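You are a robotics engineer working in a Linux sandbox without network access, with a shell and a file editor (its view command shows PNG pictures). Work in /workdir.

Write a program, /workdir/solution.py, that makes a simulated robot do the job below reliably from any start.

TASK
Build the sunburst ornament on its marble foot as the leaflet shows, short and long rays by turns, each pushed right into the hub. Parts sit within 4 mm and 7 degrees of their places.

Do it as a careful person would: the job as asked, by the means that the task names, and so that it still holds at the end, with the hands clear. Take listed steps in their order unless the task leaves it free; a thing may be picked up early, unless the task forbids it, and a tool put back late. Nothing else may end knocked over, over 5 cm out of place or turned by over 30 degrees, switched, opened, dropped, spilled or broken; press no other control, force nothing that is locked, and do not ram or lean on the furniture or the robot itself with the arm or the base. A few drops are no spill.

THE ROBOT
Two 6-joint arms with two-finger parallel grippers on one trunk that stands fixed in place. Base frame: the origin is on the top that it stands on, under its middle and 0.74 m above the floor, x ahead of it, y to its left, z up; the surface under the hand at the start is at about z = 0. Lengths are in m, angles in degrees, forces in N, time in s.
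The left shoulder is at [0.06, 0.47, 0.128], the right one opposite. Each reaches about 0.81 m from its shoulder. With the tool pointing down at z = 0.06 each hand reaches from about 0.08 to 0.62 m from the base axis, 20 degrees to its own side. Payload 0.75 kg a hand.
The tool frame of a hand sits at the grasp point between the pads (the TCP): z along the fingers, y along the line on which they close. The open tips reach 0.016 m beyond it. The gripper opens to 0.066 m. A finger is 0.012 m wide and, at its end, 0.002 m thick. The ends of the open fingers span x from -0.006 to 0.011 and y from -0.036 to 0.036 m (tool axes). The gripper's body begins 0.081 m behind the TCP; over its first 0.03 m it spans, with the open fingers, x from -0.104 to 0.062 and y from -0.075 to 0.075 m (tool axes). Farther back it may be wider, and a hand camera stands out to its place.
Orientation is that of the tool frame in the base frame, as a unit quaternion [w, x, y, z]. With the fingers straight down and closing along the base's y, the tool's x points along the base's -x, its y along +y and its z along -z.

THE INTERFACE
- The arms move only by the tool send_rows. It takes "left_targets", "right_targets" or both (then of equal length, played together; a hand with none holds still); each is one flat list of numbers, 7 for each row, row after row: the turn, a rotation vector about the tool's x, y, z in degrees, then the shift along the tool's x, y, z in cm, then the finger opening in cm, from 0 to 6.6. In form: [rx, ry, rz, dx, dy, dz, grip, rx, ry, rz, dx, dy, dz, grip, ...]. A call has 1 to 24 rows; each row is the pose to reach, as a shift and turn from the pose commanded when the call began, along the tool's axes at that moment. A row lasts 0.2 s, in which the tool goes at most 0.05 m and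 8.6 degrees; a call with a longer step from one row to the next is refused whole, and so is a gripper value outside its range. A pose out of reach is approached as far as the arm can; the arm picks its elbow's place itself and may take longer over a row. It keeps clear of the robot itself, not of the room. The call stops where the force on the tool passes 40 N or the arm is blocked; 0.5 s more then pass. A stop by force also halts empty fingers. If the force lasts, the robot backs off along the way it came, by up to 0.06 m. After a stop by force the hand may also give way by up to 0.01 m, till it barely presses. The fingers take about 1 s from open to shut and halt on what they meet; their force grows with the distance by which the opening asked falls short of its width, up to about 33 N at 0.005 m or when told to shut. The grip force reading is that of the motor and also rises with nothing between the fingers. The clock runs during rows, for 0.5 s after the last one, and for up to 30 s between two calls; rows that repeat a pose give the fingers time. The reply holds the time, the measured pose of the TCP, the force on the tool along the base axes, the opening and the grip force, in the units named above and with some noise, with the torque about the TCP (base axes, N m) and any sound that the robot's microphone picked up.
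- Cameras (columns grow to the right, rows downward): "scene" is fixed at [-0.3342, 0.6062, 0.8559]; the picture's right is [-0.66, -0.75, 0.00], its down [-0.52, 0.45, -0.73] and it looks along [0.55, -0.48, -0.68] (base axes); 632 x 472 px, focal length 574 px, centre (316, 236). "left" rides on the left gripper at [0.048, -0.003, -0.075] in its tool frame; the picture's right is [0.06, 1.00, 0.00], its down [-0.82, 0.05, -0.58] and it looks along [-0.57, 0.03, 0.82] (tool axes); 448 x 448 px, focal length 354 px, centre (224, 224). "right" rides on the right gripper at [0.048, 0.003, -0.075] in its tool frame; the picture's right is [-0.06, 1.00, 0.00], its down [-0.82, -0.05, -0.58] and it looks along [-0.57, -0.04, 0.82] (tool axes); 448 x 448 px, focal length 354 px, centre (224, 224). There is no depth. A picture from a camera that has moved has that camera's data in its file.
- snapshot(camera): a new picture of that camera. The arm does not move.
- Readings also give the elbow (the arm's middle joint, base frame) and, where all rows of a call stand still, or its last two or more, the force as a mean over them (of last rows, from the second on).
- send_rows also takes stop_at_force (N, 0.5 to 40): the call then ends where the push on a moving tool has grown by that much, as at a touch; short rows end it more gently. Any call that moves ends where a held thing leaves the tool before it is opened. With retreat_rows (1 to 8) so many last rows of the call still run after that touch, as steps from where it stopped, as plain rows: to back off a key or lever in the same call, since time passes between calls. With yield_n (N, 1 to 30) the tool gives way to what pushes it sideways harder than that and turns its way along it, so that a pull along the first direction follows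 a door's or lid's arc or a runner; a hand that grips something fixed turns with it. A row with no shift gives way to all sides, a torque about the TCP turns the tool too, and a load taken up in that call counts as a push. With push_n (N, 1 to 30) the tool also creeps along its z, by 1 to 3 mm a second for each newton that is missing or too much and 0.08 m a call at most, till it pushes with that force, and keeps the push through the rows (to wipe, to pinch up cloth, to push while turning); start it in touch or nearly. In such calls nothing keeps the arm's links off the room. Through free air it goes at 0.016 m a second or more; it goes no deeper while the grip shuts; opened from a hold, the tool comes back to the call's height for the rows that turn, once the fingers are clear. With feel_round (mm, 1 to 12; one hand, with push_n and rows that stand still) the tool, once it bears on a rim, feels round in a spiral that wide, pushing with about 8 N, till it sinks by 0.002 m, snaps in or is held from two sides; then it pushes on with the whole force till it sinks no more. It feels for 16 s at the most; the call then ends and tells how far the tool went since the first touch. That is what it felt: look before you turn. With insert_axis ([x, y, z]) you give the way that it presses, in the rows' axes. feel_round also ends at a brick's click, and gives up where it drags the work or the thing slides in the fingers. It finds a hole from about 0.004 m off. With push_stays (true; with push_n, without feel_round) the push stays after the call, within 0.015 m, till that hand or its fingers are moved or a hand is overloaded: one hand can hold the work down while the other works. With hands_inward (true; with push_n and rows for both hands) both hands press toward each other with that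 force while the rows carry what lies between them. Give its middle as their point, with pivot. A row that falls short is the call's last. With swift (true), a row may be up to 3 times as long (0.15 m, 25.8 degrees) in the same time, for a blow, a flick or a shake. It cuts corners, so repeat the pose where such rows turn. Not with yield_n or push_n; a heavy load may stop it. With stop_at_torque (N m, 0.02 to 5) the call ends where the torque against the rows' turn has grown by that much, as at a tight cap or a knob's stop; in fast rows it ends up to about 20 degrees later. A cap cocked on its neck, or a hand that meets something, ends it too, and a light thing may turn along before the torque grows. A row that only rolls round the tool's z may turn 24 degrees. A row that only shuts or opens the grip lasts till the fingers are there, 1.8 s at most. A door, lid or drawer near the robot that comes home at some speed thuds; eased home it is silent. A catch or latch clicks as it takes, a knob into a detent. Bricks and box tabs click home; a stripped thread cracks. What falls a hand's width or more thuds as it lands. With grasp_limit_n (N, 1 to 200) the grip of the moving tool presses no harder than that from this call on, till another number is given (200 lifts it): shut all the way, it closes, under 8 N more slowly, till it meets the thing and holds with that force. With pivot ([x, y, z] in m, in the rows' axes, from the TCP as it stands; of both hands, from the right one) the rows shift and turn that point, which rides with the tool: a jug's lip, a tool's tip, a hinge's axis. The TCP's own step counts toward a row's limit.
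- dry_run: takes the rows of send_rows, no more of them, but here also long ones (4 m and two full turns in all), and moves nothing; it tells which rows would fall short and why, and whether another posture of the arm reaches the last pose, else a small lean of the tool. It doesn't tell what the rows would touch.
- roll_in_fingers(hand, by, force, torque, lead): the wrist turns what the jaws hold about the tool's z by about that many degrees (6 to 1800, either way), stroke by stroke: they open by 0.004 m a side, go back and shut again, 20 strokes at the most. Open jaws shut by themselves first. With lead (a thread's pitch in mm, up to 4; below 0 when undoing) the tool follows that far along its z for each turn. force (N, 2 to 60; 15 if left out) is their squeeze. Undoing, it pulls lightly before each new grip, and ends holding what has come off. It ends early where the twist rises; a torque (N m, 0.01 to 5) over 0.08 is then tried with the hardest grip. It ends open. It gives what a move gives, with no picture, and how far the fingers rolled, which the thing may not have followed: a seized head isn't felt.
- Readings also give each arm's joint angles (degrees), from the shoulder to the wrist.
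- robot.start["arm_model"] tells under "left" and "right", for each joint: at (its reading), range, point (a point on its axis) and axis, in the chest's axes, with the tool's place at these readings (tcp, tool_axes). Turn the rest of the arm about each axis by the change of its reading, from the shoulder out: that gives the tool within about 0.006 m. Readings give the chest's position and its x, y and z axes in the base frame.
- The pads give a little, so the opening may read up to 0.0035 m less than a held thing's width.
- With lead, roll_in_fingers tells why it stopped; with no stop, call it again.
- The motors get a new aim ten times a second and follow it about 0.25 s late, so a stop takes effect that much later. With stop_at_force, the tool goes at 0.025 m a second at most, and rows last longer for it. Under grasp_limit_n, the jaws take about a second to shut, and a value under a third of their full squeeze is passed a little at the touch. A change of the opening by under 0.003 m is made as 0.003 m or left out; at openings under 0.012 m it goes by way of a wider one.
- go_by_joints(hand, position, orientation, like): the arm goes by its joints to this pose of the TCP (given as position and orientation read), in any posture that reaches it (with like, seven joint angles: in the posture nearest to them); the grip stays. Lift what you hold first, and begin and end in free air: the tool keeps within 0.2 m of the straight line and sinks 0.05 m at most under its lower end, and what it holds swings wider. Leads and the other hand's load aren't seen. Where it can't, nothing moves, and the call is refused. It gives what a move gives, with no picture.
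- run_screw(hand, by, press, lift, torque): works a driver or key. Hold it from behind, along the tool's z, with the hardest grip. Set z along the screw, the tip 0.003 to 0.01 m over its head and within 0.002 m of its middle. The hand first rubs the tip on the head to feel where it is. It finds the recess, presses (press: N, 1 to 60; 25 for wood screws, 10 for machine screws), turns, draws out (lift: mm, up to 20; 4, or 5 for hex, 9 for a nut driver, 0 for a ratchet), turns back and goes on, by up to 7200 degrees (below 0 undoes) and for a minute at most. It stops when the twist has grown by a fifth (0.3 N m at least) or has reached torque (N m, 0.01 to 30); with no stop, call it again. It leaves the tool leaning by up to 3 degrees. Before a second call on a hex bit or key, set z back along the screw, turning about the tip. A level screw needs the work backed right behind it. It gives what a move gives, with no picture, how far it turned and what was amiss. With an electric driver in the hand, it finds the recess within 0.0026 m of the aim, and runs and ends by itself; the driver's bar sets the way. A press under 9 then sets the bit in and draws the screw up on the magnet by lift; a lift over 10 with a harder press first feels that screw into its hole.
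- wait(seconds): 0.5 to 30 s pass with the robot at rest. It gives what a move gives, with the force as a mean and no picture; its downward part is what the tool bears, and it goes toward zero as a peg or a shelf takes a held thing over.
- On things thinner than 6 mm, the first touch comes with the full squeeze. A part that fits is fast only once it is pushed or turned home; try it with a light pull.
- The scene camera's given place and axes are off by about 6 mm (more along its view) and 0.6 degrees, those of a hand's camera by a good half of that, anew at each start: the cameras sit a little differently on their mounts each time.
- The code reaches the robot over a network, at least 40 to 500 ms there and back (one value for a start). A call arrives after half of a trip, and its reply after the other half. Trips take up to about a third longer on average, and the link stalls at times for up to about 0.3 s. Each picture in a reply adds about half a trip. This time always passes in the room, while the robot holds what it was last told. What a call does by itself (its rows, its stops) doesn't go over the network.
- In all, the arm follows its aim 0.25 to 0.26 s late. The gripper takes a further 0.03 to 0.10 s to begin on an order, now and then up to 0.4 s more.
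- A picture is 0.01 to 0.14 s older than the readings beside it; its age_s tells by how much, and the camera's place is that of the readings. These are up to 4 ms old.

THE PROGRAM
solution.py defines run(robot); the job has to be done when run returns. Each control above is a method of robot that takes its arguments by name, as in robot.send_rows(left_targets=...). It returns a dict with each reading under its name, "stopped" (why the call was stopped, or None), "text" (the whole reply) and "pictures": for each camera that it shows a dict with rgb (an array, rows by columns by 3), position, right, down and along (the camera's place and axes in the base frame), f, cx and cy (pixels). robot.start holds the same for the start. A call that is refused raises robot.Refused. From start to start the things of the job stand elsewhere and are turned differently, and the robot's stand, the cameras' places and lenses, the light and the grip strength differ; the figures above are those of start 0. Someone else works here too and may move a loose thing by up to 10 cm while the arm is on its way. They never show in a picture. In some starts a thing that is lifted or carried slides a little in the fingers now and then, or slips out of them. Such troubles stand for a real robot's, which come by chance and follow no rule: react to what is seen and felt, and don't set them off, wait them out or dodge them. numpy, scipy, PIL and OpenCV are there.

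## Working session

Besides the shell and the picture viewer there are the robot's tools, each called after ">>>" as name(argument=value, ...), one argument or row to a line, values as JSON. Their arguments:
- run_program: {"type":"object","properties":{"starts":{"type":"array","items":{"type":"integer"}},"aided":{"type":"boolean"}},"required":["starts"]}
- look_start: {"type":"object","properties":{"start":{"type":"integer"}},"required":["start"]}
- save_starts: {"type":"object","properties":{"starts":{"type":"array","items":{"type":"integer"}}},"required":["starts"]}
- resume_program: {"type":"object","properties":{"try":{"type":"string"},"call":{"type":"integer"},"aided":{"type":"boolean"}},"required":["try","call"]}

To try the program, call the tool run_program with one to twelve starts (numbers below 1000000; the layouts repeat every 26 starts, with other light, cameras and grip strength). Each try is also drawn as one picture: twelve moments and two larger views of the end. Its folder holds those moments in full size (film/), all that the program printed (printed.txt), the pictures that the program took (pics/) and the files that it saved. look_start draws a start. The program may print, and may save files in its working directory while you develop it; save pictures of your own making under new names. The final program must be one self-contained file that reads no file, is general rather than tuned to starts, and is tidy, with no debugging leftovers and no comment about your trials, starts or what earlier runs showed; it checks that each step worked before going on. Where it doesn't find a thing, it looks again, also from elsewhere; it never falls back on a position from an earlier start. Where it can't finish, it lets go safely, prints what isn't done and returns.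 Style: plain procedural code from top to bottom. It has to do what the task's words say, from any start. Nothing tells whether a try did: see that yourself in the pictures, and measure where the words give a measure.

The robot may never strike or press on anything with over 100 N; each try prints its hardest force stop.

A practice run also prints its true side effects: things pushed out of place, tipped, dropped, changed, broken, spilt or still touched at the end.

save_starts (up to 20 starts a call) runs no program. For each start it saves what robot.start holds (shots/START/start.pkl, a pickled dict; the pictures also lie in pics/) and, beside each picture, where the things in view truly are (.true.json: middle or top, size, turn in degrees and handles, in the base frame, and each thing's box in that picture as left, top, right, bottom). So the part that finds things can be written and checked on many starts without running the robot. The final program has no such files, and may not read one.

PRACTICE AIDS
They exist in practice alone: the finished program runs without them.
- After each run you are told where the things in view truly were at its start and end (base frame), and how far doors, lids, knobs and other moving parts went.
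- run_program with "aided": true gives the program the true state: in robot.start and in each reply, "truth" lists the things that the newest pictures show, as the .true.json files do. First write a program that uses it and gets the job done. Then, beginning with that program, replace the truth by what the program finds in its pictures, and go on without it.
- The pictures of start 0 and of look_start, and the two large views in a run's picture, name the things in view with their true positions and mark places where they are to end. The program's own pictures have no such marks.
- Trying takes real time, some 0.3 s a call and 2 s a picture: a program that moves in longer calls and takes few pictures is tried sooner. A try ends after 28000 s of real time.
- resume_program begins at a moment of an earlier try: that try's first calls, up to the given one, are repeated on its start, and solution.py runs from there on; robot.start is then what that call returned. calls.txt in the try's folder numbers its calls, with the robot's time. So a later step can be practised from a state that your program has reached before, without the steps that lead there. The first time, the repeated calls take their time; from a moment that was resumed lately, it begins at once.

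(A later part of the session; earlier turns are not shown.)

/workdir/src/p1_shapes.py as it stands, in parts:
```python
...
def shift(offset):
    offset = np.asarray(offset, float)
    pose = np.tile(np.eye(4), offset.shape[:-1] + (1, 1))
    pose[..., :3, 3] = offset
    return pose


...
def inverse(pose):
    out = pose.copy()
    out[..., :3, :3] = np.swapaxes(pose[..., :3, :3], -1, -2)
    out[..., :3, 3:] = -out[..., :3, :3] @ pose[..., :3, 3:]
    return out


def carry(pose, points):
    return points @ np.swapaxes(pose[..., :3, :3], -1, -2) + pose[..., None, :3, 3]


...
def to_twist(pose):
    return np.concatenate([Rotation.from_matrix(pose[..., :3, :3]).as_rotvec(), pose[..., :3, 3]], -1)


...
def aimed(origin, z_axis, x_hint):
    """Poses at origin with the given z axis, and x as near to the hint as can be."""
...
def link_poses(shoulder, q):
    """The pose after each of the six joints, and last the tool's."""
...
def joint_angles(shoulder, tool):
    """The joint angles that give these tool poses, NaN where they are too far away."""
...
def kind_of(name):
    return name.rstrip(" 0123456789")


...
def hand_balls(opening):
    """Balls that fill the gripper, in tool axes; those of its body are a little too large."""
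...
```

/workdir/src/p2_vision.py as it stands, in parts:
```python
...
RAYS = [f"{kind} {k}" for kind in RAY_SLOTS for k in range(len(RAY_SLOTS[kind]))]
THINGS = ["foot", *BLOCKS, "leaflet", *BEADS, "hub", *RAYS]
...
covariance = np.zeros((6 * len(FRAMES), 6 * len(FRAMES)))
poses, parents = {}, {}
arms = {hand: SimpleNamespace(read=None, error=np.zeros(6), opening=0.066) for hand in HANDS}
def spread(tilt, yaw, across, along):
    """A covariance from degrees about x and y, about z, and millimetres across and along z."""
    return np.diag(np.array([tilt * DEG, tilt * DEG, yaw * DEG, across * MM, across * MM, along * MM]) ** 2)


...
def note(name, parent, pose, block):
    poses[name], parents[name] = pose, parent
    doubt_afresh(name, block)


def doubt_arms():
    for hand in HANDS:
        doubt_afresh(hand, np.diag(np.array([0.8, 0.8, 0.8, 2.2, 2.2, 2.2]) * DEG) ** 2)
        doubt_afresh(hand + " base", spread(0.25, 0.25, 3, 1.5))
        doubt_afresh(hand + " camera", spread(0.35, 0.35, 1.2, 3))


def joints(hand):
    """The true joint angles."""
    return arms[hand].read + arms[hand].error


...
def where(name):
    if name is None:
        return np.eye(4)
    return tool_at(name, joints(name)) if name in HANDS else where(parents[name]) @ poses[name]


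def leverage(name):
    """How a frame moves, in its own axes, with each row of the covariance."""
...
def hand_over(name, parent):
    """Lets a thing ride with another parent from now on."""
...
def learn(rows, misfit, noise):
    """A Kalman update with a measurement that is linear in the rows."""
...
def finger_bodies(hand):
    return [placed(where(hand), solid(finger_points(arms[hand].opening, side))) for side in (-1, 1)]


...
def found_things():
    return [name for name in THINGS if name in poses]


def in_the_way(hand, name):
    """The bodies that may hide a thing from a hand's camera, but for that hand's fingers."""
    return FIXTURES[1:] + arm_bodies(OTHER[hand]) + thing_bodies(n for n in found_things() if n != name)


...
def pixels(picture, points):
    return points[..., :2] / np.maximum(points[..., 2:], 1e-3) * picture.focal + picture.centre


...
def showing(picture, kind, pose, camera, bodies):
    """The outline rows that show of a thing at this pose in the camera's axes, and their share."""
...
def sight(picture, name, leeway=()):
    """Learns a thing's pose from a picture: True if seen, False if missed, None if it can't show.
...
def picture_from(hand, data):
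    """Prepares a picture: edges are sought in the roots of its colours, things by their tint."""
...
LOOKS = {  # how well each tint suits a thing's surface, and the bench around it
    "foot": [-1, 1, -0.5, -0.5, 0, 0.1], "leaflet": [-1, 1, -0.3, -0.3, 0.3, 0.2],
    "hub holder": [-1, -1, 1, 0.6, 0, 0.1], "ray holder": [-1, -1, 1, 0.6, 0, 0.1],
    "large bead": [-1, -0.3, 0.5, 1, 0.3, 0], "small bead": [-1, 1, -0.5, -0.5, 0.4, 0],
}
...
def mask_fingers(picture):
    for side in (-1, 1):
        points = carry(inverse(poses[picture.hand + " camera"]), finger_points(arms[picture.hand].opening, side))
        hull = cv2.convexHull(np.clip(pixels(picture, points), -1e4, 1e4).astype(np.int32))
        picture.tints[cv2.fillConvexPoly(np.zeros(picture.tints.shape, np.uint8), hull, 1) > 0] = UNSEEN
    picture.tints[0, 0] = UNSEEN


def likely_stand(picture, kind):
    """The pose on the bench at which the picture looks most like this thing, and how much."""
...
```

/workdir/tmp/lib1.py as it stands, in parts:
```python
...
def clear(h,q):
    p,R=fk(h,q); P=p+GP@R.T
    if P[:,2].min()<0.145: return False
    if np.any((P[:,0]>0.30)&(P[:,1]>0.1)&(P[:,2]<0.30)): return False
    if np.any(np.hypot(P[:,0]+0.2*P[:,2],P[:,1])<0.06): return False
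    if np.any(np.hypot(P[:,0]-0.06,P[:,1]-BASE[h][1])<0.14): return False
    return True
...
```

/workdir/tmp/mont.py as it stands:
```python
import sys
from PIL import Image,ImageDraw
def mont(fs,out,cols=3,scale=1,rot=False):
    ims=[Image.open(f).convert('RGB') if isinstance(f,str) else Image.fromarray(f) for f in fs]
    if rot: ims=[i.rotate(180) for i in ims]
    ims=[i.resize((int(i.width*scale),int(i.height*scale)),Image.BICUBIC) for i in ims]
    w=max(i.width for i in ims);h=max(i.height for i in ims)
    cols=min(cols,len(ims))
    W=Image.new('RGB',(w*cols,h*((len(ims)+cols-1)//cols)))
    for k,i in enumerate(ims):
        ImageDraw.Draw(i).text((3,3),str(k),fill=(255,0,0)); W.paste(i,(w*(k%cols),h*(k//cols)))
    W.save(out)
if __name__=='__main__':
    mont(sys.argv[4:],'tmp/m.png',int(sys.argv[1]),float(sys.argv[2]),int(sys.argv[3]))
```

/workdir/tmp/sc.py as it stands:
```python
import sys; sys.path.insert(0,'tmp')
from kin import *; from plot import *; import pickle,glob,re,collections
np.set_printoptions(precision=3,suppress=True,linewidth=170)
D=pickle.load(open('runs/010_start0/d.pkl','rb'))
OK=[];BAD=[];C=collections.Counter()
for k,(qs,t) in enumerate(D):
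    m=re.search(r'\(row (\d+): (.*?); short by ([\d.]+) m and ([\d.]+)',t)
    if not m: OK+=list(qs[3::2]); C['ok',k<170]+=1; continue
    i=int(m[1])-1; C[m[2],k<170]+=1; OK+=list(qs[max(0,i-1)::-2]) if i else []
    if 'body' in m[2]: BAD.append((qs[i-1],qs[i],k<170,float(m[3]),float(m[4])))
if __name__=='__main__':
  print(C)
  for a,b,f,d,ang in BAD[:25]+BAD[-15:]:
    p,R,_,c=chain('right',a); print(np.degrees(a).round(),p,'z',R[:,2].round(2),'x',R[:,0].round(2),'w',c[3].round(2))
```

```bash
cd /workdir; cat >> src/p2_vision.py <<'E'


def stand_upright(name, height):
    """Learns that a thing stands level on the bench."""
    pose = where(name)
    level = aimed(pose[:3, 3] * [1, 1, 0] + height * Z, Z, pose[:3, 0])
    learn(leverage(name)[[0, 1, 5]], to_twist(inverse(pose) @ level)[[0, 1, 5]], np.diag([0.001, 0.001, 1e-4]) ** 2)


def remembered():
    return dict(poses), dict(parents), covariance.copy(), [arms[hand].error for hand in HANDS]


def recall(memory):
    for now, then in zip((poses, parents), memory):
        now.clear()
        now.update(then)
    covariance[:] = memory[2]
    for hand, error in zip(HANDS, memory[3]):
        arms[hand].error = error


def discover(picture, name):
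    """Seeks a thing that stands anywhere on the bench in this picture."""
    stand, score = likely_stand(picture, name)
    if score < 0.5:
        return False
    memory, camera = remembered(), picture.hand + " camera"
    note(name, camera, inverse(where(camera)) @ stand, spread(2, 5, 7, 5))
    if sight(picture, name):
        hand_over(name, None)
        stand_upright(name, stand[2, 3])
        return True
    recall(memory)
    return False
E
cat > tmp/load.py <<'E'
import sys,glob,types,pickle,time,os
sys.path.insert(0,'/workdir/tmp')
src=''.join(open(f).read() for f in sorted(glob.glob('/workdir/src/p*.py')))
open('/workdir/tmp/sol_all.py','w').write(src)
from sol_all import *
import sol_all as M
from mont import mont
np.set_printoptions(precision=3,suppress=True,linewidth=170)
def campose(d):
    T=shift(d['position']); u,_,v=np.linalg.svd(np.stack([d['right'],d['down'],d['along']],1)); T[:3,:3]=u@v; return T
def overlay(pic,rgb,names,scale=2,ok={}):
    im=cv2.resize(np.ascontiguousarray(rgb),None,fx=scale,fy=scale,interpolation=cv2.INTER_CUBIC)
    cam=where(pic.hand+' camera')
    for n in names:
        if n not in poses: continue
        T=inverse(cam)@where(n); rows,_=showing(pic,kind_of(n),T,cam,in_the_way(pic.hand,n)+finger_bodies(pic.hand))
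        col={True:(0,255,0),False:(255,0,0),None:(0,200,255)}[ok.get(n)]
        for u,v in pixels(pic,carry(T,rows[:,:3])):
            x,y=int(round((u+0.5)*scale-1)),int(round((v+0.5)*scale-1)); im[y:y+2,x:x+2]=col
    return im
E
cat > tmp/t2.py <<'E'
from load import *
import kin
L=pickle.load(open('runs/012_start0/log.pkl','rb'))
for h in HANDS: poses[h+' base'],parents[h+' base']=SHOULDER[h],None; poses[h+' camera'],parents[h+' camera']=CAMERA[h],h
doubt_arms()
f0=M.fit
def fit2(p,n,prior):
    r=f0(p,n,prior); log.append(f"{n}:{r.support:.2f}/{r.strain:.0f}" if r else n+':-'); return r
M.fit=fit2
ims=[]
for k,(tag,h,r) in enumerate(L[:33]):
    t=time.time(); log=[]
    for g in HANDS: arms[g].read=kin.joints(r['move'],g); arms[g].opening=r['move'][g+'_gripper_width']
    d=r['pictures'][h]; arms[h].read=joint_angles(SHOULDER[h],campose(d)@inverse(CAMERA[h]))
    p=picture_from(h,d); mask_fingers(p); ok={}
    for n in THINGS:
        if n in poses: ok[n]=sight(p,n)
        elif n in LOOKS:
            ok[n]=discover(p,n) or None
            if ok[n] and n=='hub holder': note('hub',n,HUB_ON_HOLDER,spread(1,2,0.7,0.5))
            if ok[n] and n=='ray holder':
                for ray in RAYS: note(ray,n,shift(RAY_SLOTS[kind_of(ray)][int(ray[-1])]),spread(1.5,1,0.5,0.2))
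    print(k,tag,'%.1fs'%(time.time()-t),'grain %.1f'%p.grain,' '.join(l for l in log if l[-1]!='-'))
    ims.append(overlay(p,d['rgb'],THINGS,2,ok))
for n in found_things(): T=where(n); print(n,T[:3,3]*1000,np.degrees(np.arctan2(T[1,0],T[0,0])).round(1),np.degrees(T[:2,2]))
for h in HANDS: print(h,np.degrees(arms[h].error),to_twist(inverse(CAMERA[h])@poses[h+' camera'])*np.r_[[57.3]*3,[1000]*3])
pickle.dump(ims,open('tmp/ims.pkl','wb'))
mont([ims[i] for i in (0,1,12,18,21,24)],'tmp/m.png',3,0.7)
print(pickle.load(open('tmp/X0.pkl','rb')))
E
python3 tmp/t2.py
```

```text
0 hub 1.6s grain 4.0 hub holder:0.80/1 small bead:0.73/1 hub:0.67/0
1 hub 1.2s grain 4.0 hub holder:0.84/1 small bead:0.78/1 hub:0.70/0
2 hub 1.0s grain 3.8 hub holder:0.93/2 small bead:0.81/0 hub:0.57/2
3 hub 0.7s grain 3.8 hub holder:0.95/1 small bead:0.85/1 hub:0.57/1
4 hub 0.6s grain 3.8 hub holder:0.91/1 large bead:0.15/1 small bead:0.82/0 hub:0.56/1
5 hub 0.6s grain 3.9 hub holder:0.83/1 small bead:0.78/0 hub:0.67/0
6 hub 0.6s grain 4.0 hub holder:0.91/1 large bead:0.12/1 hub:0.59/0
7 hub 0.6s grain 3.9 hub holder:0.65/0 small bead:0.71/0 hub:0.65/0
8 hub 0.6s grain 3.9 hub holder:0.87/2 large bead:0.15/2 small bead:0.83/0 hub:0.65/1
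9 hub 0.6s grain 3.9 foot:0.41/5 hub holder:0.81/0 large bead:0.16/2 small bead:0.81/1 hub:0.64/1
10 hub 0.6s grain 4.0 hub holder:0.79/2 small bead:0.75/2 hub:0.68/4
11 hub 0.8s grain 4.0 foot:0.07/2 hub holder:0.82/2 small bead:0.82/1 hub:0.68/0
12 post 1.1s grain 4.1 foot:0.88/0 large bead:0.80/1
13 post 0.4s grain 4.2 foot:0.77/1
14 post 0.4s grain 4.2 foot:0.80/0
15 post 0.3s grain 4.2 foot:0.81/2
16 post 0.3s grain 4.0 foot:0.84/1
17 post 0.2s grain 4.2 foot:0.84/0
18 lbead 0.4s grain 4.4 large bead:0.73/4
19 lbead 0.5s grain 4.4 foot:0.79/2 large bead:0.75/8
20 lbead 0.3s grain 4.2 large bead:0.71/1
21 rays 0.9s grain 4.2 ray holder:0.75/0 short ray 0:0.82/1 short ray 1:0.78/1 short ray 2:0.71/1 short ray 3:0.76/1 long ray 0:0.78/3 long ray 1:0.61/2 long ray 2:0.74/2
22 rays 1.0s grain 4.4 foot:0.79/7 ray holder:0.90/4 large bead:0.76/1 short ray 0:0.82/1 short ray 1:0.82/1 short ray 2:0.76/1 short ray 3:0.70/0 long ray 0:0.76/0 long ray 1:0.83/0 long ray 2:0.71/1
23 rays 0.5s grain 4.3 ray holder:0.89/4 short ray 0:0.47/1 short ray 1:0.85/3 short ray 2:0.77/1 short ray 3:0.58/2 long ray 0:0.54/1 long ray 1:0.30/1 long ray 2:0.47/1
24 rays 0.7s grain 4.5 ray holder:0.90/5 short ray 0:0.77/2 short ray 1:0.77/1 short ray 2:0.79/1 long ray 0:0.78/1 long ray 1:0.73/0 long ray 2:0.70/2
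25 rays 0.6s grain 4.3 ray holder:0.96/2 short ray 0:0.72/4 short ray 1:0.53/1 short ray 2:0.56/0 short ray 3:0.78/2 long ray 0:0.67/1 long ray 1:0.66/1 long ray 2:0.81/1
26 rays 0.7s grain 4.4 ray holder:0.93/4 short ray 0:0.81/2 short ray 1:0.79/1 short ray 2:0.68/1 long ray 0:0.79/0 long ray 1:0.85/1 long ray 2:0.58/1
27 rays 0.6s grain 4.5 ray holder:0.95/7 short ray 0:0.53/0 short ray 1:0.49/1 short ray 2:0.55/3 short ray 3:0.72/3 long ray 0:0.60/2 long ray 1:0.56/2 long ray 2:0.74/2
28 rays 0.6s grain 4.4 ray holder:0.96/1 short ray 0:0.49/2 short ray 1:0.55/1 short ray 2:0.72/1 short ray 3:0.80/0 long ray 0:0.62/0 long ray 1:0.79/0 long ray 2:0.76/0
29 rays 0.6s grain 4.7 ray holder:0.78/7 short ray 0:0.76/8 short ray 1:0.68/7 short ray 2:0.67/7 short ray 3:0.70/5 long ray 0:0.74/4 long ray 1:0.62/3 long ray 2:0.73/2
30 rays 0.5s grain 4.2 ray holder:0.95/1 short ray 1:0.60/2 short ray 2:0.73/2 short ray 3:0.61/1 long ray 0:0.68/2 long ray 1:0.45/1 long ray 2:0.38/1
31 rays 0.4s grain 4.3 ray holder:0.96/2 short ray 0:0.67/2 short ray 1:0.52/1 short ray 2:0.78/1 short ray 3:0.50/1 long ray 0:0.79/1 long ray 1:0.70/1 long ray 2:0.43/0
32 rays 0.8s grain 4.3 ray holder:0.78/3 short ray 0:0.73/1 short ray 1:0.65/0 short ray 2:0.60/0 long ray 0:0.68/0 long ray 1:0.47/0 long ray 2:0.50/0
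foot [136.73    1.227  -0.005] -89.9 [0.035 0.026]
hub holder [ 63.422 238.914  -0.187] -122.3 [ 0.019 -0.012]
ray holder [ 231.662 -281.85    -0.057] -61.5 [0.035 0.024]
large bead [281.408 -39.443  15.963] -13.9 [-0.03   0.017]
small bead [-35.726 208.636  10.555] 10.7 [-0.026  0.001]
hub [ 63.596 238.978  62.328] -122.3 [-0.04  -0.002]
short ray 0 [ 177.077 -235.986    8.758] -61.5 [-0.122  0.127]
short ray 1 [ 197.971 -274.837    8.796] -61.6 [0.224 0.004]
short ray 2 [ 219.038 -313.717    8.831] -61.5 [0.227 0.02 ]
short ray 3 [ 240.293 -352.364    8.842] -61.5 [ 0.12  -0.088]
long ray 0 [ 233.439 -230.596    8.71 ] -61.5 [-0.024 -2.43 ]
long ray 1 [ 254.498 -269.462    8.736] -61.5 [-1.667 -0.8  ]
long ray 2 [ 275.541 -308.235    8.681] -61.5 [2.32 0.39]
left [ 0.335  0.237  0.13  -0.982  1.116  1.651] [-0.488  0.188  0.223 -0.434 -1.219  0.756]
right [-0.895 -0.026 -0.273  2.679  1.297 -2.421] [ 0.331 -0.114 -0.226  0.269 -2.638  2.499]
{'left': array([ 0.005, -0.009,  0.006, -0.015,  0.017,  0.029,  0.   , -0.   ,  0.001, -0.005, -0.007,  0.001,  0.004,  0.001, -0.002,  0.01 , -0.003,  0.   ]), 'right': array([-0.014, -0.001, -0.002,  0.046,  0.021, -0.041,  0.001,  0.001,  0.003,  0.004,  0.006, -0.002,  0.004, -0.002, -0.003, -0.   ,  0.   , -0.   ])}
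```

View /workdir/tmp/m.png

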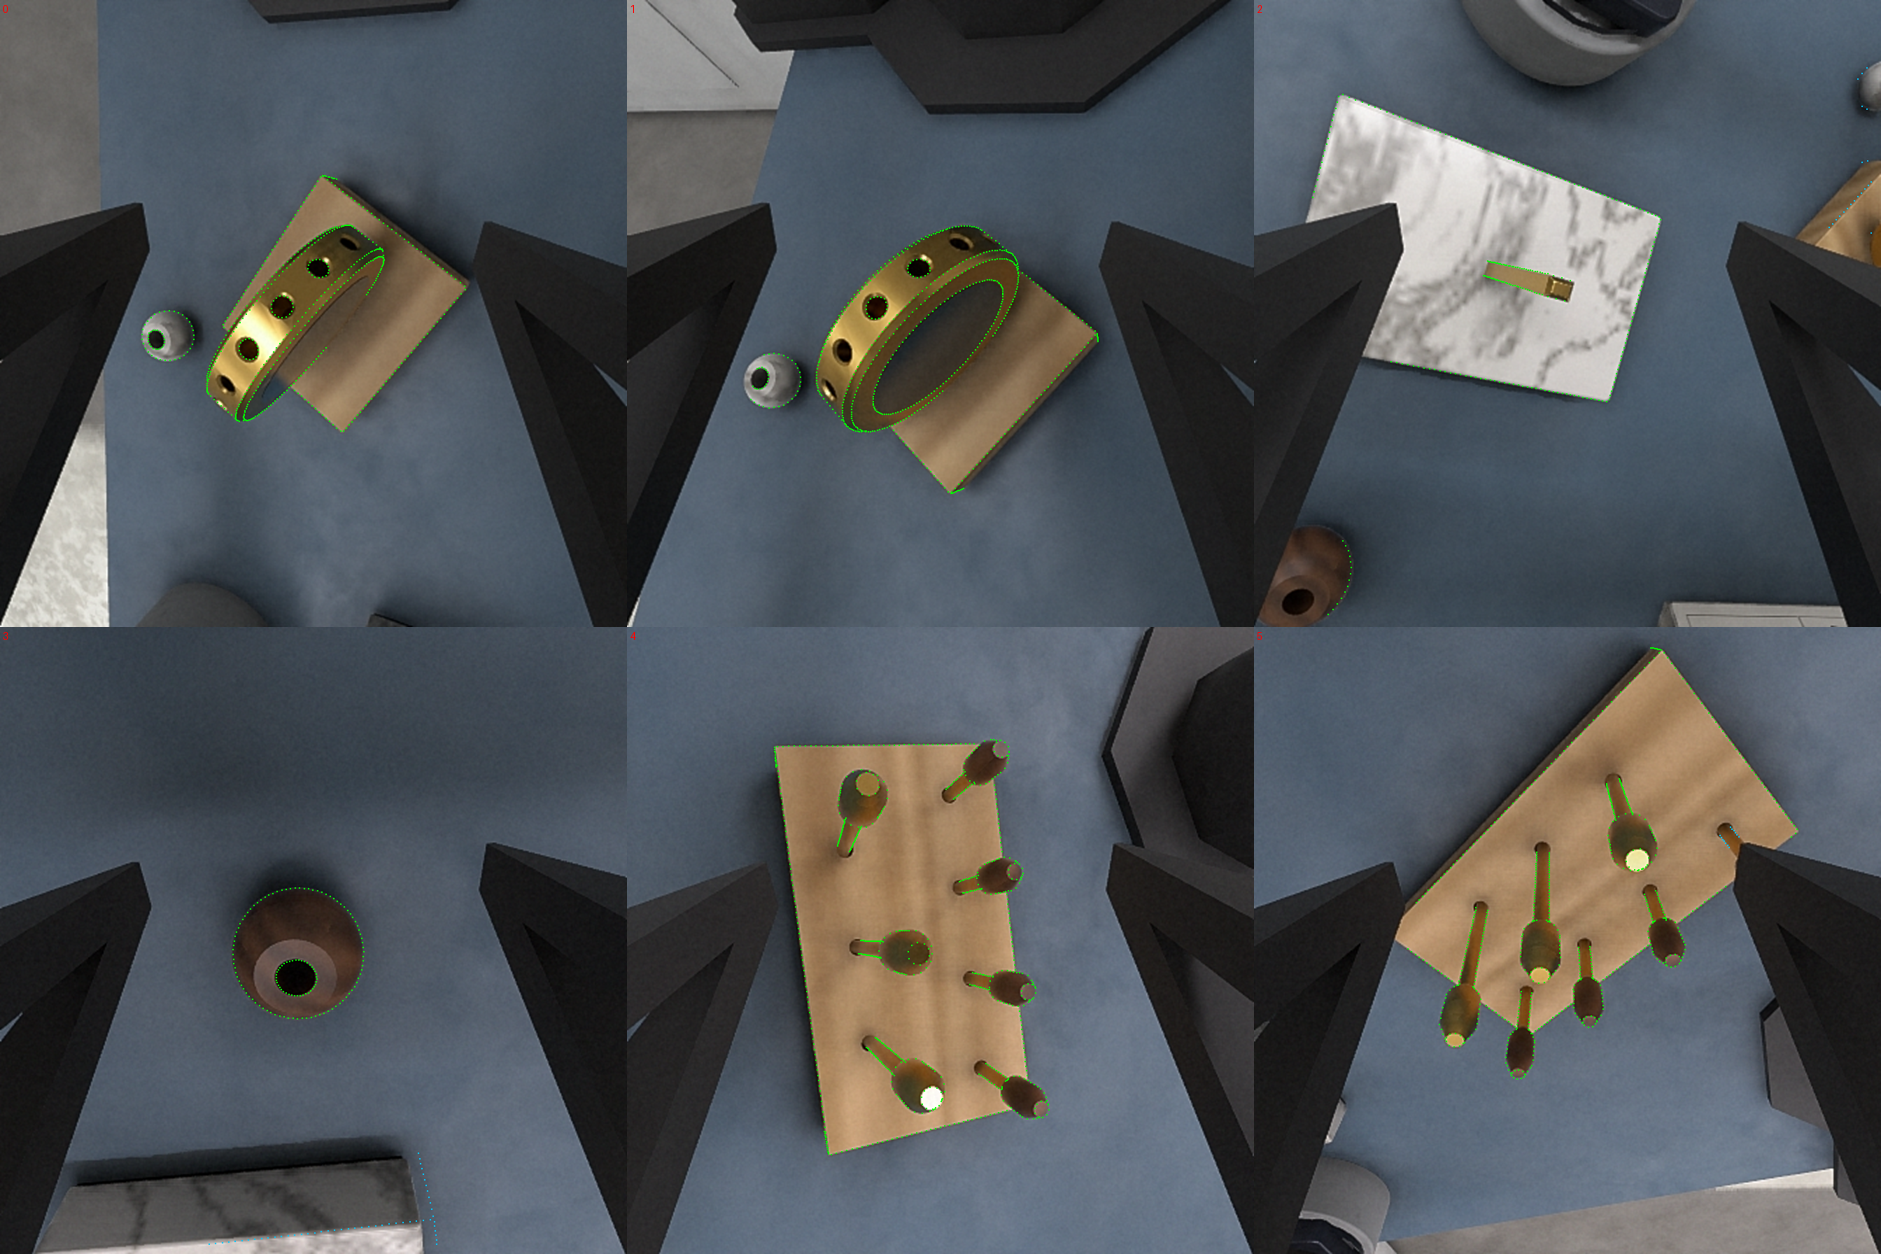

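```bash
cd /workdir; python3 -c "
import sys; sys.path.insert(0,'tmp')
import pickle; from mont import mont
I=pickle.load(open('tmp/ims.pkl','rb'))
mont([I[k][200:700,200:700] for k in (12,13,14,15,16,17)],'tmp/m.png',3,1.2)"
```

```text
(no output)
```

View /workdir/tmp/m.png

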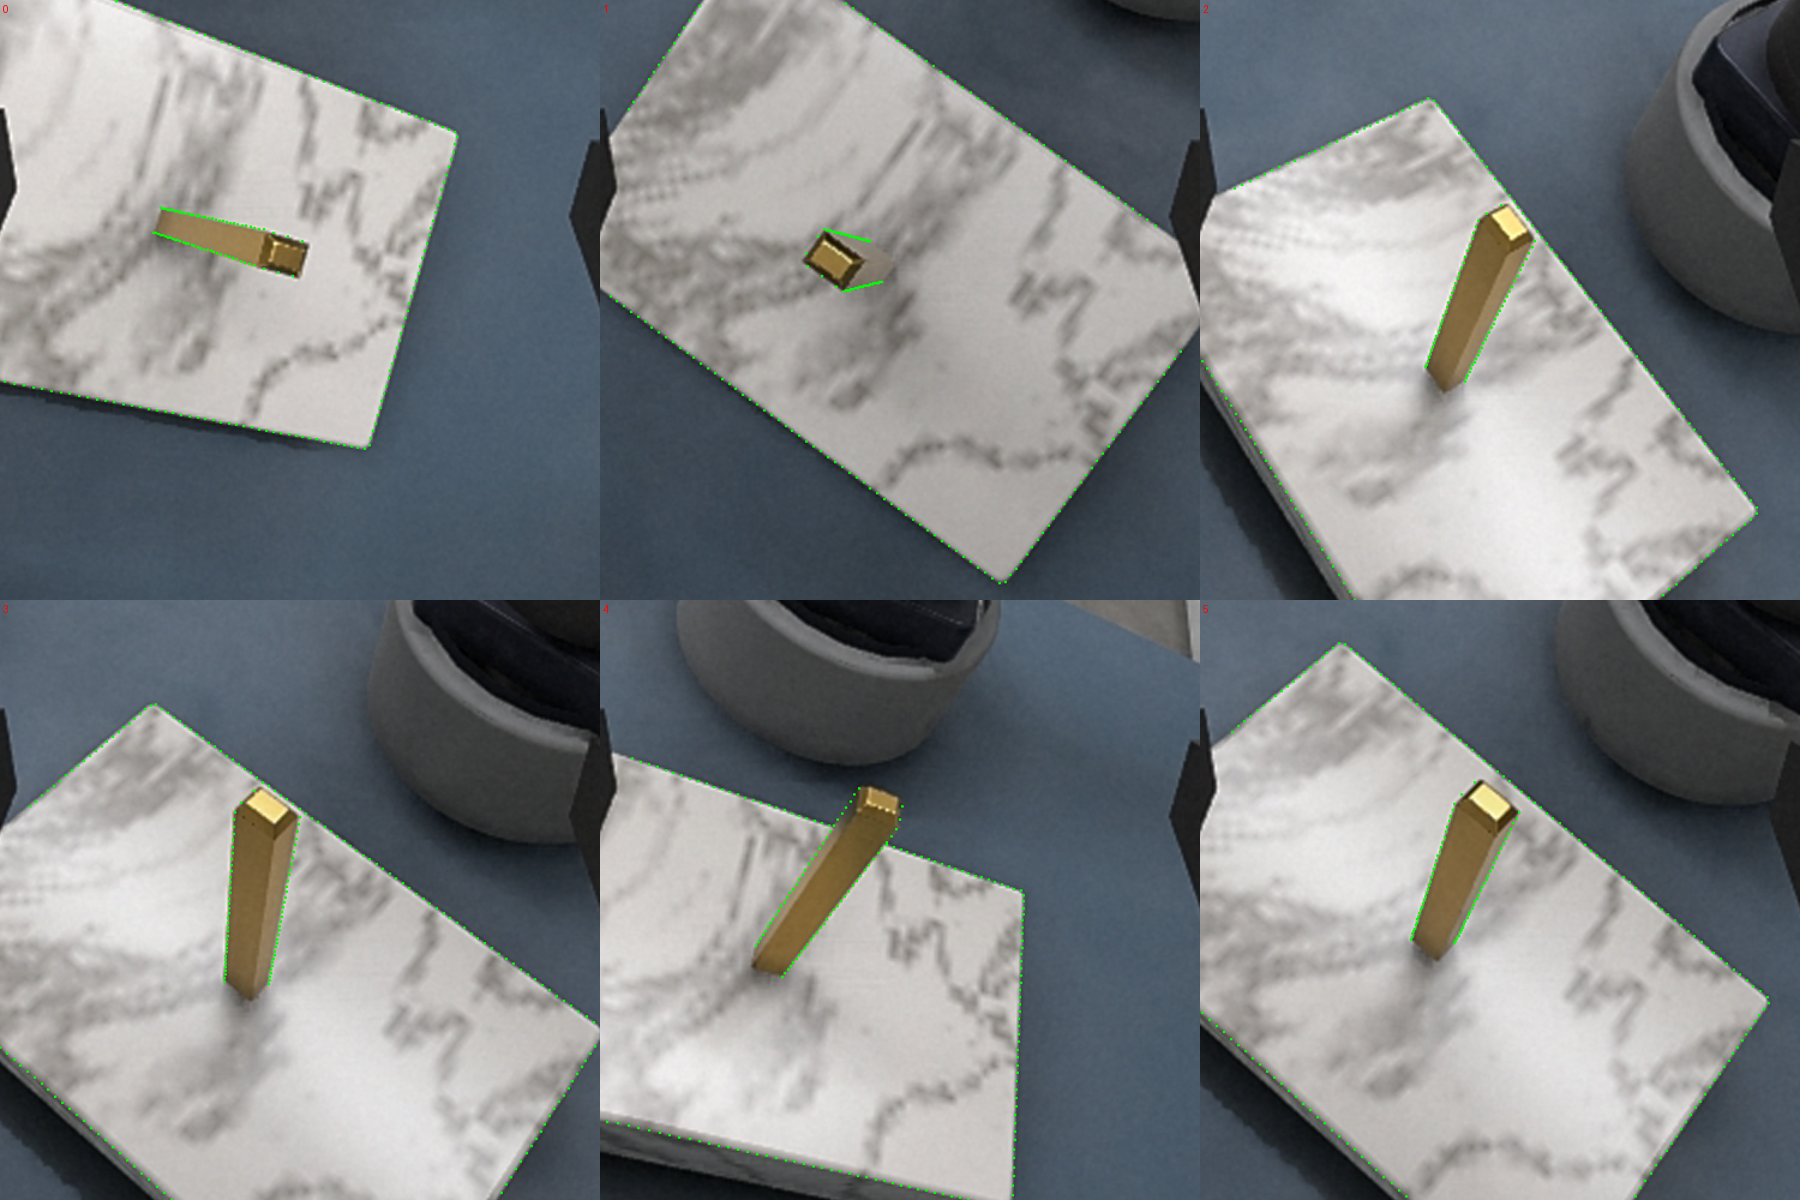

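```bash
cd /workdir; python3 -c "
import pickle
L=pickle.load(open('runs/012_start0/log.pkl','rb'))
print(L[3][2]['move']['text']); print(L[3][2]['text'])"; cat tmp/e5.py | head -60; for r in 007 008 009 011; do echo == $r; head -c 2500 runs/${r}_start0/printed.txt; done
```

```text
t: 22.8
left_position: [0.0564, 0.243, 0.1408]
left_orientation: [-0.224, 0.059, 0.973, 0.017]
left_contact_force: [4.2, -9.0, 1.4]
left_mean force: [4.25, -8.82, 0.89]
left_wrist_torque: [0.21, 0.22, -0.08]
left_gripper_width: 0.0659
left_finger_force: 0.0
left_joint angles: [70.8, -15.9, 0.0, 127.9, 23.3, 81.3, 57.6]
left_elbow: [0.052, 0.494, 0.433]
right_position: [0.3009, -0.4212, 0.3289]
right_orientation: [-0.002, 0.0, 1.0, 0.001]
right_contact_force: [2.8, 0.7, 2.1]
right_mean force: [4.19, 0.91, 1.72]
right_wrist_torque: [-0.05, -0.1, 0.02]
right_gripper_width: 0.0659
right_finger_force: 0.1
right_joint angles: [11.4, -18.1, 0.0, 89.3, 0.2, 109.2, 11.3]
right_elbow: [0.0239, -0.4771, 0.432]
left joints allow a turn about the tool's z of: [230.0, -110.0]
chest position: [0.0002, 0.0001, 0.128]
chest axes: [[1.0, 0.0, 0.0], [0.0, 1.0, 0.0], [0.0, 0.0, 1.0]]
taken
def run(robot):
    init(robot); rng=np.random.default_rng(1)
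    h='right'
    q=ik(h,np.array([0.25,-0.1,0.22]),frame([0,0.4,-1],[0,-1,0])); goq(h,q,hold=3); p0,R0=fk(h,q)
    D=[]
    def go(row,n):
        for i in range(n):
            S.r=robot.send_rows(right_targets=row+[6.6]); p,R=S.cmd[h]; S.cmd[h]=(p+R@np.array(row[3:6])/100,R@Rot.from_rotvec(row[:3],degrees=True).as_matrix())
            qc=ik(h,*S.cmd[h]); qm=qfine(S.r,h); pm,Rm=fk(h,qm)
            D.append(np.r_[S.r['t'],np.degrees(qc-q),np.degrees(qm-q),R0.T@(S.cmd[h][0]-p0)*1000,R0.T@(pm-p0)*1000])
    go([0,0,0,0,0,0],10); go([0,0,0,0,0.004,0],30); go([0,0,0,0,0.026,0],30); go([0,0,0,0,-0.1,0],9); go([0,0,0,0,0,0],5); go([0.06,0,0,0,0,0],30);go([-0.2,0,0,0,0,0],9)
    pickle.dump(np.array(D),open('d.pkl','wb'))
== 007
[ 57.2892  -1.3442  95.9134  12.5627  67.3275 -35.7179]
first t 5.5 cmd-q0 [0. 0. 0. 0. 0. 0.] meas-q0 [ 0.21  0.24 -0.61 -0.66  0.37  0.42] F [-0.7, 0.2, 4.7] [-0.37, 0.12, 0.11]
wait t 7.2 cmd-q0 [0. 0. 0. 0. 0. 0.] meas-q0 [ 0.21  0.24 -0.61 -0.66  0.27  0.42] F [-0.1, 0.0, 3.8] [-0.35, 0.1, 0.03]
wait t 10.8 cmd-q0 [0. 0. 0. 0. 0. 0.] meas-q0 [ 0.21  0.34 -0.51 -0.66  0.27  0.42] F [-0.4, -1.3, 2.6] [-0.27, 0.05, 0.11]
wait t 21.4 cmd-q0 [0. 0. 0. 0. 0. 0.] meas-q0 [ 0.21  0.44 -0.41 -0.56  0.17  0.42] F [-0.6, -0.6, 1.7] [-0.13, 0.03, 0.01]
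step t 22.5 cmd-q0 [0.2 0.2 0.2 0.2 0.2 0.2] meas-q0 [ 0.21  0.44 -0.11 -0.36  0.17  0.42] F [2.7, 2.7, 3.6] [-0.32, 0.09, 0.07]
step t 23.6 cmd-q0 [0.4 0.4 0.4 0.4 0.4 0.4] meas-q0 [ 0.31  0.44  0.09 -0.16  0.27  0.52] F [0.5, 1.1, 3.1] [0.16, -0.23, -0.01]
step t 24.7 cmd-q0 [0.6 0.6 0.6 0.6 0.6 0.6] meas-q0 [0.61 0.54 0.29 0.04 0.57 0.82] F [-0.8, -1.2, 1.6] [0.21, -0.31, -0.06]
step t 25.8 cmd-q0 [0.8 0.8 0.8 0.8 0.8 0.8] meas-q0 [0.71 0.54 0.69 0.24 0.57 0.82] F [1.2, 1.2, 3.6] [-0.07, -0.07, 0.01]
step t 26.9 cmd-q0 [1. 1. 1. 1. 1. 1.] meas-q0 [0.91 0.84 0.69 0.54 1.07 0.92] F [-1.4, -1.6, 0.0] [0.22, -0.27, -0.05]
step t 27.9 cmd-q0 [1.5 1.5 1.5 1.5 1.5 1.5] meas-q0 [1.51 1.24 1.39 0.74 1.17 1.72] F [0.3, 0.2, 4.1] [0.05, -0.17, -0.01]
step t 29.0 cmd-q0 [2. 2. 2. 2. 2. 2.] meas-q0 [2.01 1.74 1.69 1.34 1.97 2.12] F [0.0, 1.2, 2.3] [0.24, -0.29, -0.08]
step t 30.1 cmd-q0 [3. 3. 3. 3. 3. 3.] meas-q0 [3.01 2.74 2.79 2.24 2.87 3.02] F [-0.6, -1.1, 2.6] [0.29, -0.24, -0.11]
step t 31.2 cmd-q0 [4. 4. 4. 4. 4. 4.] meas-q0 [4.01 3.84 3.59 3.44 3.67 4.02] F [0.0, 0.3, 3.1] [0.24, -0.27, -0.05]
step t 32.3 cmd-q0 [3.5 3.5 3.5 3.5 3.5 3.5] meas-q0 [3.71 3.84 3.59 3.14 3.77 3.72] F [-0.4, 0.3, -1.3] [-0.22, 0.26, 0.04]
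step t 33.3 cmd-q0 [3. 3. 3. 3. 3. 3.] meas-q0 [3.11 3.84 3.19 2.64 3.67 3.22] F [-1.4, 0.4, -4.0] [-0.2, 0.27, 0.04]
step t 34.4 cmd-q0 [2.5 2.5 2.5 2.5 2.5 2.5] meas-q0 [2.71 3.54 2.79 1.94 2.87 3.12] F [2.2, 2.5, -5.0] [-0.21, 0.26, 0.04]
step t 35.5 cmd-q0 [2. 2. 2. 2. 2. 2.] meas-q0 [2.11 3.04 2.29 1.84 2.47 2.22] F [0.9, 1.7, -5.0] [-0.25, 0.28, 0.04]
step t 36.6 cmd-q0 [1.5 1.5 1.5 1.5 1.5 1.5] meas-q0 [1.81 2.74 1.59 1.14 2.07 1.82] F [1.1, 2.7, -5.3] [-0.07, 0.2, 0.02]
step t 37.7 cmd-q0 [1. 1. 1. 1. 1. 1.] meas-q0 [1.21 2.24 1.09 0.64 1.77 1.32] F [1.8, 2.1, -4.5] [-0.19, 0.21, 0.03]
step t 38.8 cmd-q0 [0. 0. 0. 0. 0. 0.] meas-q0 [ 0.31  0.84  0.69 -0.56  0.37  0.52] F [1.5, 3.1, -4.4] [-0.24, 0== 008
== 009
== 011
out right hand would fall short: row 14..24 (row 14: the arm would meet the robot's body; short by 0.039 m and 8.0 degrees; no clear posture reaches the last pose from here)
in right hand would fall short: row 8..24 (row 8: the arm would meet the robot's body; short by 0.02 m and 4.0 degrees; no clear posture reaches the last pose from here)
80 right hand would fall short: row 1 (row 1: the arm would meet the robot's body; short by 0.024 m and 5.0 degrees; no clear posture reaches the last pose from here; it does with the tool turned by [-9.0, 12.0, 4.0] degrees about the base axes)
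refused it found no way there; nothing moved
90 right hand would fall short: row 1 (row 1: the arm would meet the robot's body; short by 0.077 m and 15.0 degrees; no clear posture reaches the last pose from here; it does with the tool turned by [0.0, 28.0, 10.0] degrees about the base axes)
refused it found no way there; nothing moved
100 right hand would fall short: row 1 (row 1: the arm would meet the robot's body; short by 0.128 m and 25.0 degrees; no clear posture reaches the last pose from here)
refused it found no way there; nothing moved
110 right hand would fall short: row 1 (row 1: the arm would meet the robot's body; short by 0.172 m and 34.0 degrees; no clear posture reaches the last pose from here)
refused it found no way there; nothing moved
125 right hand would fall short: row 1 (row 1: the arm would meet the robot's body; short by 0.232 m and 47.0 degrees; no clear posture reaches the last pose from here)
refused it found no way there; nothing moved
150 right hand would fall short: row 1 (row 1: the arm would meet the robot's body; short by 0.304 m and 67.0 degrees; no clear posture reaches the last pose from here)
refused it found no way there; nothing moved
```

```bash
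cd /workdir; cat > tmp/sc2.py <<'E'
from load import *
import sc,re
print(sc.C)
OK=np.array(sc.OK); B=[b for b in sc.BAD]
def feats(q):
    F=link_poses(SHOULDER['right'],q); hb=hand_balls(0.066); hb=hb[hb[:,2]>-0.135]; c=carry(F[6],hb[:,:3])
    out=[]
    for k,a,b in ((1,(0,0,0),(0,0,0.3)),(2,(0,0,0),(0.2,0,0)),(2,(0.2,0,0),(0.28,0,0))):
        l=carry(inverse(F[k]),c); a=np.array(a,float);b=np.array(b,float); t=np.clip((l-a)@(b-a)/((b-a)@(b-a)),0,1)
        out.append((np.linalg.norm(l-a-t[...,None]*(b-a),axis=-1)-hb[:,3]).min(-1))
    for planes,_,_ in FIXTURES[1:3]+FIXTURES[5:]+FIXTURES[:1]:
        out.append(((c@planes[:,:3].T+planes[:,3]).max(-1)-hb[:,3]).min(-1))
    return np.stack(out,-1)*1000
f=feats(OK); print('ok n',len(OK),'min',f.min(0),np.percentile(f,1,axis=0)); print('q range',np.degrees(OK.min(0)),np.degrees(OK.max(0)))
for a,b,fl,d,ang in B:
    if -69*DEG<b[0]<76.5*DEG: print(np.degrees(b).round(),feats(a).round(),feats(b).round(),d,ang)
E
python3 tmp/sc2.py
```

```text
Counter({("the arm would meet the robot's body", False): 164, ('ok', True): 97, ("the arm would meet the robot's body", True): 62, ('joint 6 at its end (1 is at the shoulder)', True): 8, ('ok', False): 6, ("the arm can't take that pose from this posture", True): 2, ('joint 4 at its end (1 is at the shoulder)', True): 1})
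ok n 2130 min [ 25.342  31.635  30.981  -4.798  13.538   0.667 -33.622 -61.26 ] [ 73.424  61.065  45.635  70.643  83.29   32.298   5.957 -17.03 ]
q range [   1.098  -69.291   53.721  -88.952   21.683 -162.702] [ 77.777  34.815 169.35   88.831 118.564 163.451]
[ 55. -39. 151.   1.  69.  68.] [ 72. 122.  62. 223. 257.  40.   2.  78.] [ 61. 122.  61. 229. 257.  25.  -5.  71.] 0.016 3.0
[ 75. -10. 147. -21.  71. -77.] [100. 120.  61. 197. 218.  31.  37.  25.] [ 91. 119.  60. 217. 237.  23.  27.  19.] 0.012 6.0
[ 56.   8. 145. -20.  64. -37.] [113. 128.  64. 215. 226.   6.  48. -23.] [104. 128.  63. 213. 223.  -7.  38. -28.] 0.017 5.0
[ 27.  13. 140. -17.  76. -27.] [131. 120.  61. 321. 341.   5.  51.  -3.] [119. 119.  60. 324. 342. -13.  33. -10.] 0.015 4.0
[ 72. -53. 101.  63.  87. -41.] [301. 109.  57. 349. 245. 371. 289. 449.] [299. 107.  57. 355. 267. 377. 295. 455.] 0.008 2.0
[ 27. -12. 158. -42.  48. 110.] [ 89. 133.  65. 362. 379.  20.  20.  -7.] [ 83. 133.  65. 368. 385.   9.  12. -12.] 0.01 2.0
[ 68.  12. 120.  77. 100. 156.] [189.  59.  48.  69.  81. 198. 148. 117.] [189.  52.  45.  70.  74. 206. 151. 113.] 0.008 306.0
[  40.  -32.  160.  -47.   77. -124.] [ 25. 104.  57. 354. 378.  40. -34.  65.] [ 14.  99.  57. 366. 386.  43. -37.  61.] 0.016 10.0
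[  18.  -41.  156.   29.   93. -108.] [ 46.  94.  53. 253. 282.  38. -14.  88.] [ 33.  90.  52. 261. 282.  36. -20.  87.] 0.017 6.0
[ 46.   4. 137.   9.  97. -81.] [ 87.  92.  53. 188. 222.  24.  23.  46.] [ 75.  89.  52. 185. 219.  13.  12.  48.] 0.009 4.0
[ 67.  -0. 152. -36.  80.  90.] [ 82. 110.  58. 277. 294.  24.  20.  17.] [ 73. 108.  57. 282. 304.  20.  10.  19.] 0.014 5.0
[ 35.  11. 154.  63.  35.  79.] [155. 143.  68. 219. 235.   7.  53. -55.] [136. 143.  69. 223. 240. -20.  26. -57.] 0.013 7.0
[ 66. -21. 147. -20.  71. -35.] [ 93. 123.  62. 183. 217.  41.  26.  58.] [ 82. 122.  62. 186. 214.  30.  15.  54.] 0.007 2.0
[ 73. -35. 153. -13.  66. -72.] [ 74. 124.  62. 205. 226.  35.   4.  66.] [ 60. 123.  62. 223. 244.  20.  -8.  57.] 0.016 7.0
[ 67.   5. 145.   9.  66. -92.] [111. 122.  62. 152. 172.   4.  48. -25.] [ 99. 121.  61. 171. 191. -16.  28. -32.] 0.011 4.0
[ 11. -18. 161. -12.  22. -94.] [118. 147.  70. 306. 331.  27.  45. -17.] [113. 148.  70. 301. 324.  14.  34. -24.] 0.015 4.0
[ 74. -53. 107. -37.  80. 110.] [261. 107.  57. 316. 347. 300. 220. 380.] [262. 104.  56. 319. 352. 305. 225. 385.] 0.005 2.0
[ 65.   4. 149. -15.  51. -83.] [116. 134.  65. 188. 207.  13.  43. -46.] [103. 134.  65. 211. 231.  -5.  30. -52.] 0.018 8.0
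[ 57.   4. 154. -46.  92.  70.] [ 81. 100.  55. 316. 346.  17.  18.  37.] [ 72.  97.  54. 318. 347.   6.  11.  35.] 0.008 3.0
[ 27. -37. 161. -21.  51.  62.] [ 74. 136.  66. 320. 348.  36.  13.  33.] [ 63. 136.  66. 321. 348.  24.   3.  23.] 0.012 2.0
[ 43.  12. 153.  65.  64.  65.] [140. 126.  63. 174. 192.   5.  51. -13.] [133. 126.  63. 178. 196. -15.  31. -18.] 0.009 6.0
[ 34. -37. 153. -30.  91. -41.] [ 56. 104.  56. 308. 342.  32.  -5. 101.] [ 46. 103.  55. 317. 339.  30. -11. 101.] 0.014 4.0
[ 44.  -8. 143. -12.  79.  54.] [115. 115.  59. 266. 292.  37.  51.  31.] [101. 113.  59. 268. 292.  19.  39.  27.] 0.009 3.0
[ 15. -11. 158. -53. 109. 154.] [ 48.  46.  39. 429. 448.  57. -16. 108.] [ 44.  38.  35. 432. 452.  54. -20. 110.] 0.012 8.0
[  71.   17.  113.   30.  113. -155.] [189.  40.  35.  75. 113. 129. 129. 100.] [186.  32.  30.  69. 103. 128. 129.  95.] 0.006 232.0
[  6. -35. 162.  46.  59. 107.] [ 49. 126.  63. 270. 291.  16. -14.  53.] [ 31. 126.  63. 265. 286.   6. -31.  44.] 0.01 9.0
[ 75.  -1. 160. -70.  63. -58.] [120. 128.  63. 263. 288.   1.  39.  11.] [113. 127.  63. 270. 284. -18.  16.   8.] 0.005 10.0
[  4. -19. 148.  43.  88. 120.] [ 75.  94.  54. 264. 287.  61.   2.  85.] [ 64.  89.  53. 260. 284.  66.  -3.  85.] 0.002 116.0
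[ 63.   4. 143. -10.  79.  26.] [121. 117.  60. 220. 239.   4.  50.  11.] [107. 116.  59. 236. 255. -17.  26.   9.] 0.02 5.0
[ 72. -57. 109.  49.  78.   3.] [281. 118.  60. 299. 244. 319. 239. 399.] [280. 118.  60. 306. 257. 323. 243. 403.] 0.018 3.0
[ 29. -61. 140.  21. 115.  31.] [ 61.  75.  48. 291. 313. 100.  20. 180.] [ 56.  70.  47. 295. 317.  98.  18. 178.] 0.01 2.0
[ 76.   4.  52.  -5.  93. -79.] [293.  98.  54. 276. 133. 422. 269. 376.] [291.  96.  53. 289. 135. 425. 281. 389.] 0.005 2.0
```

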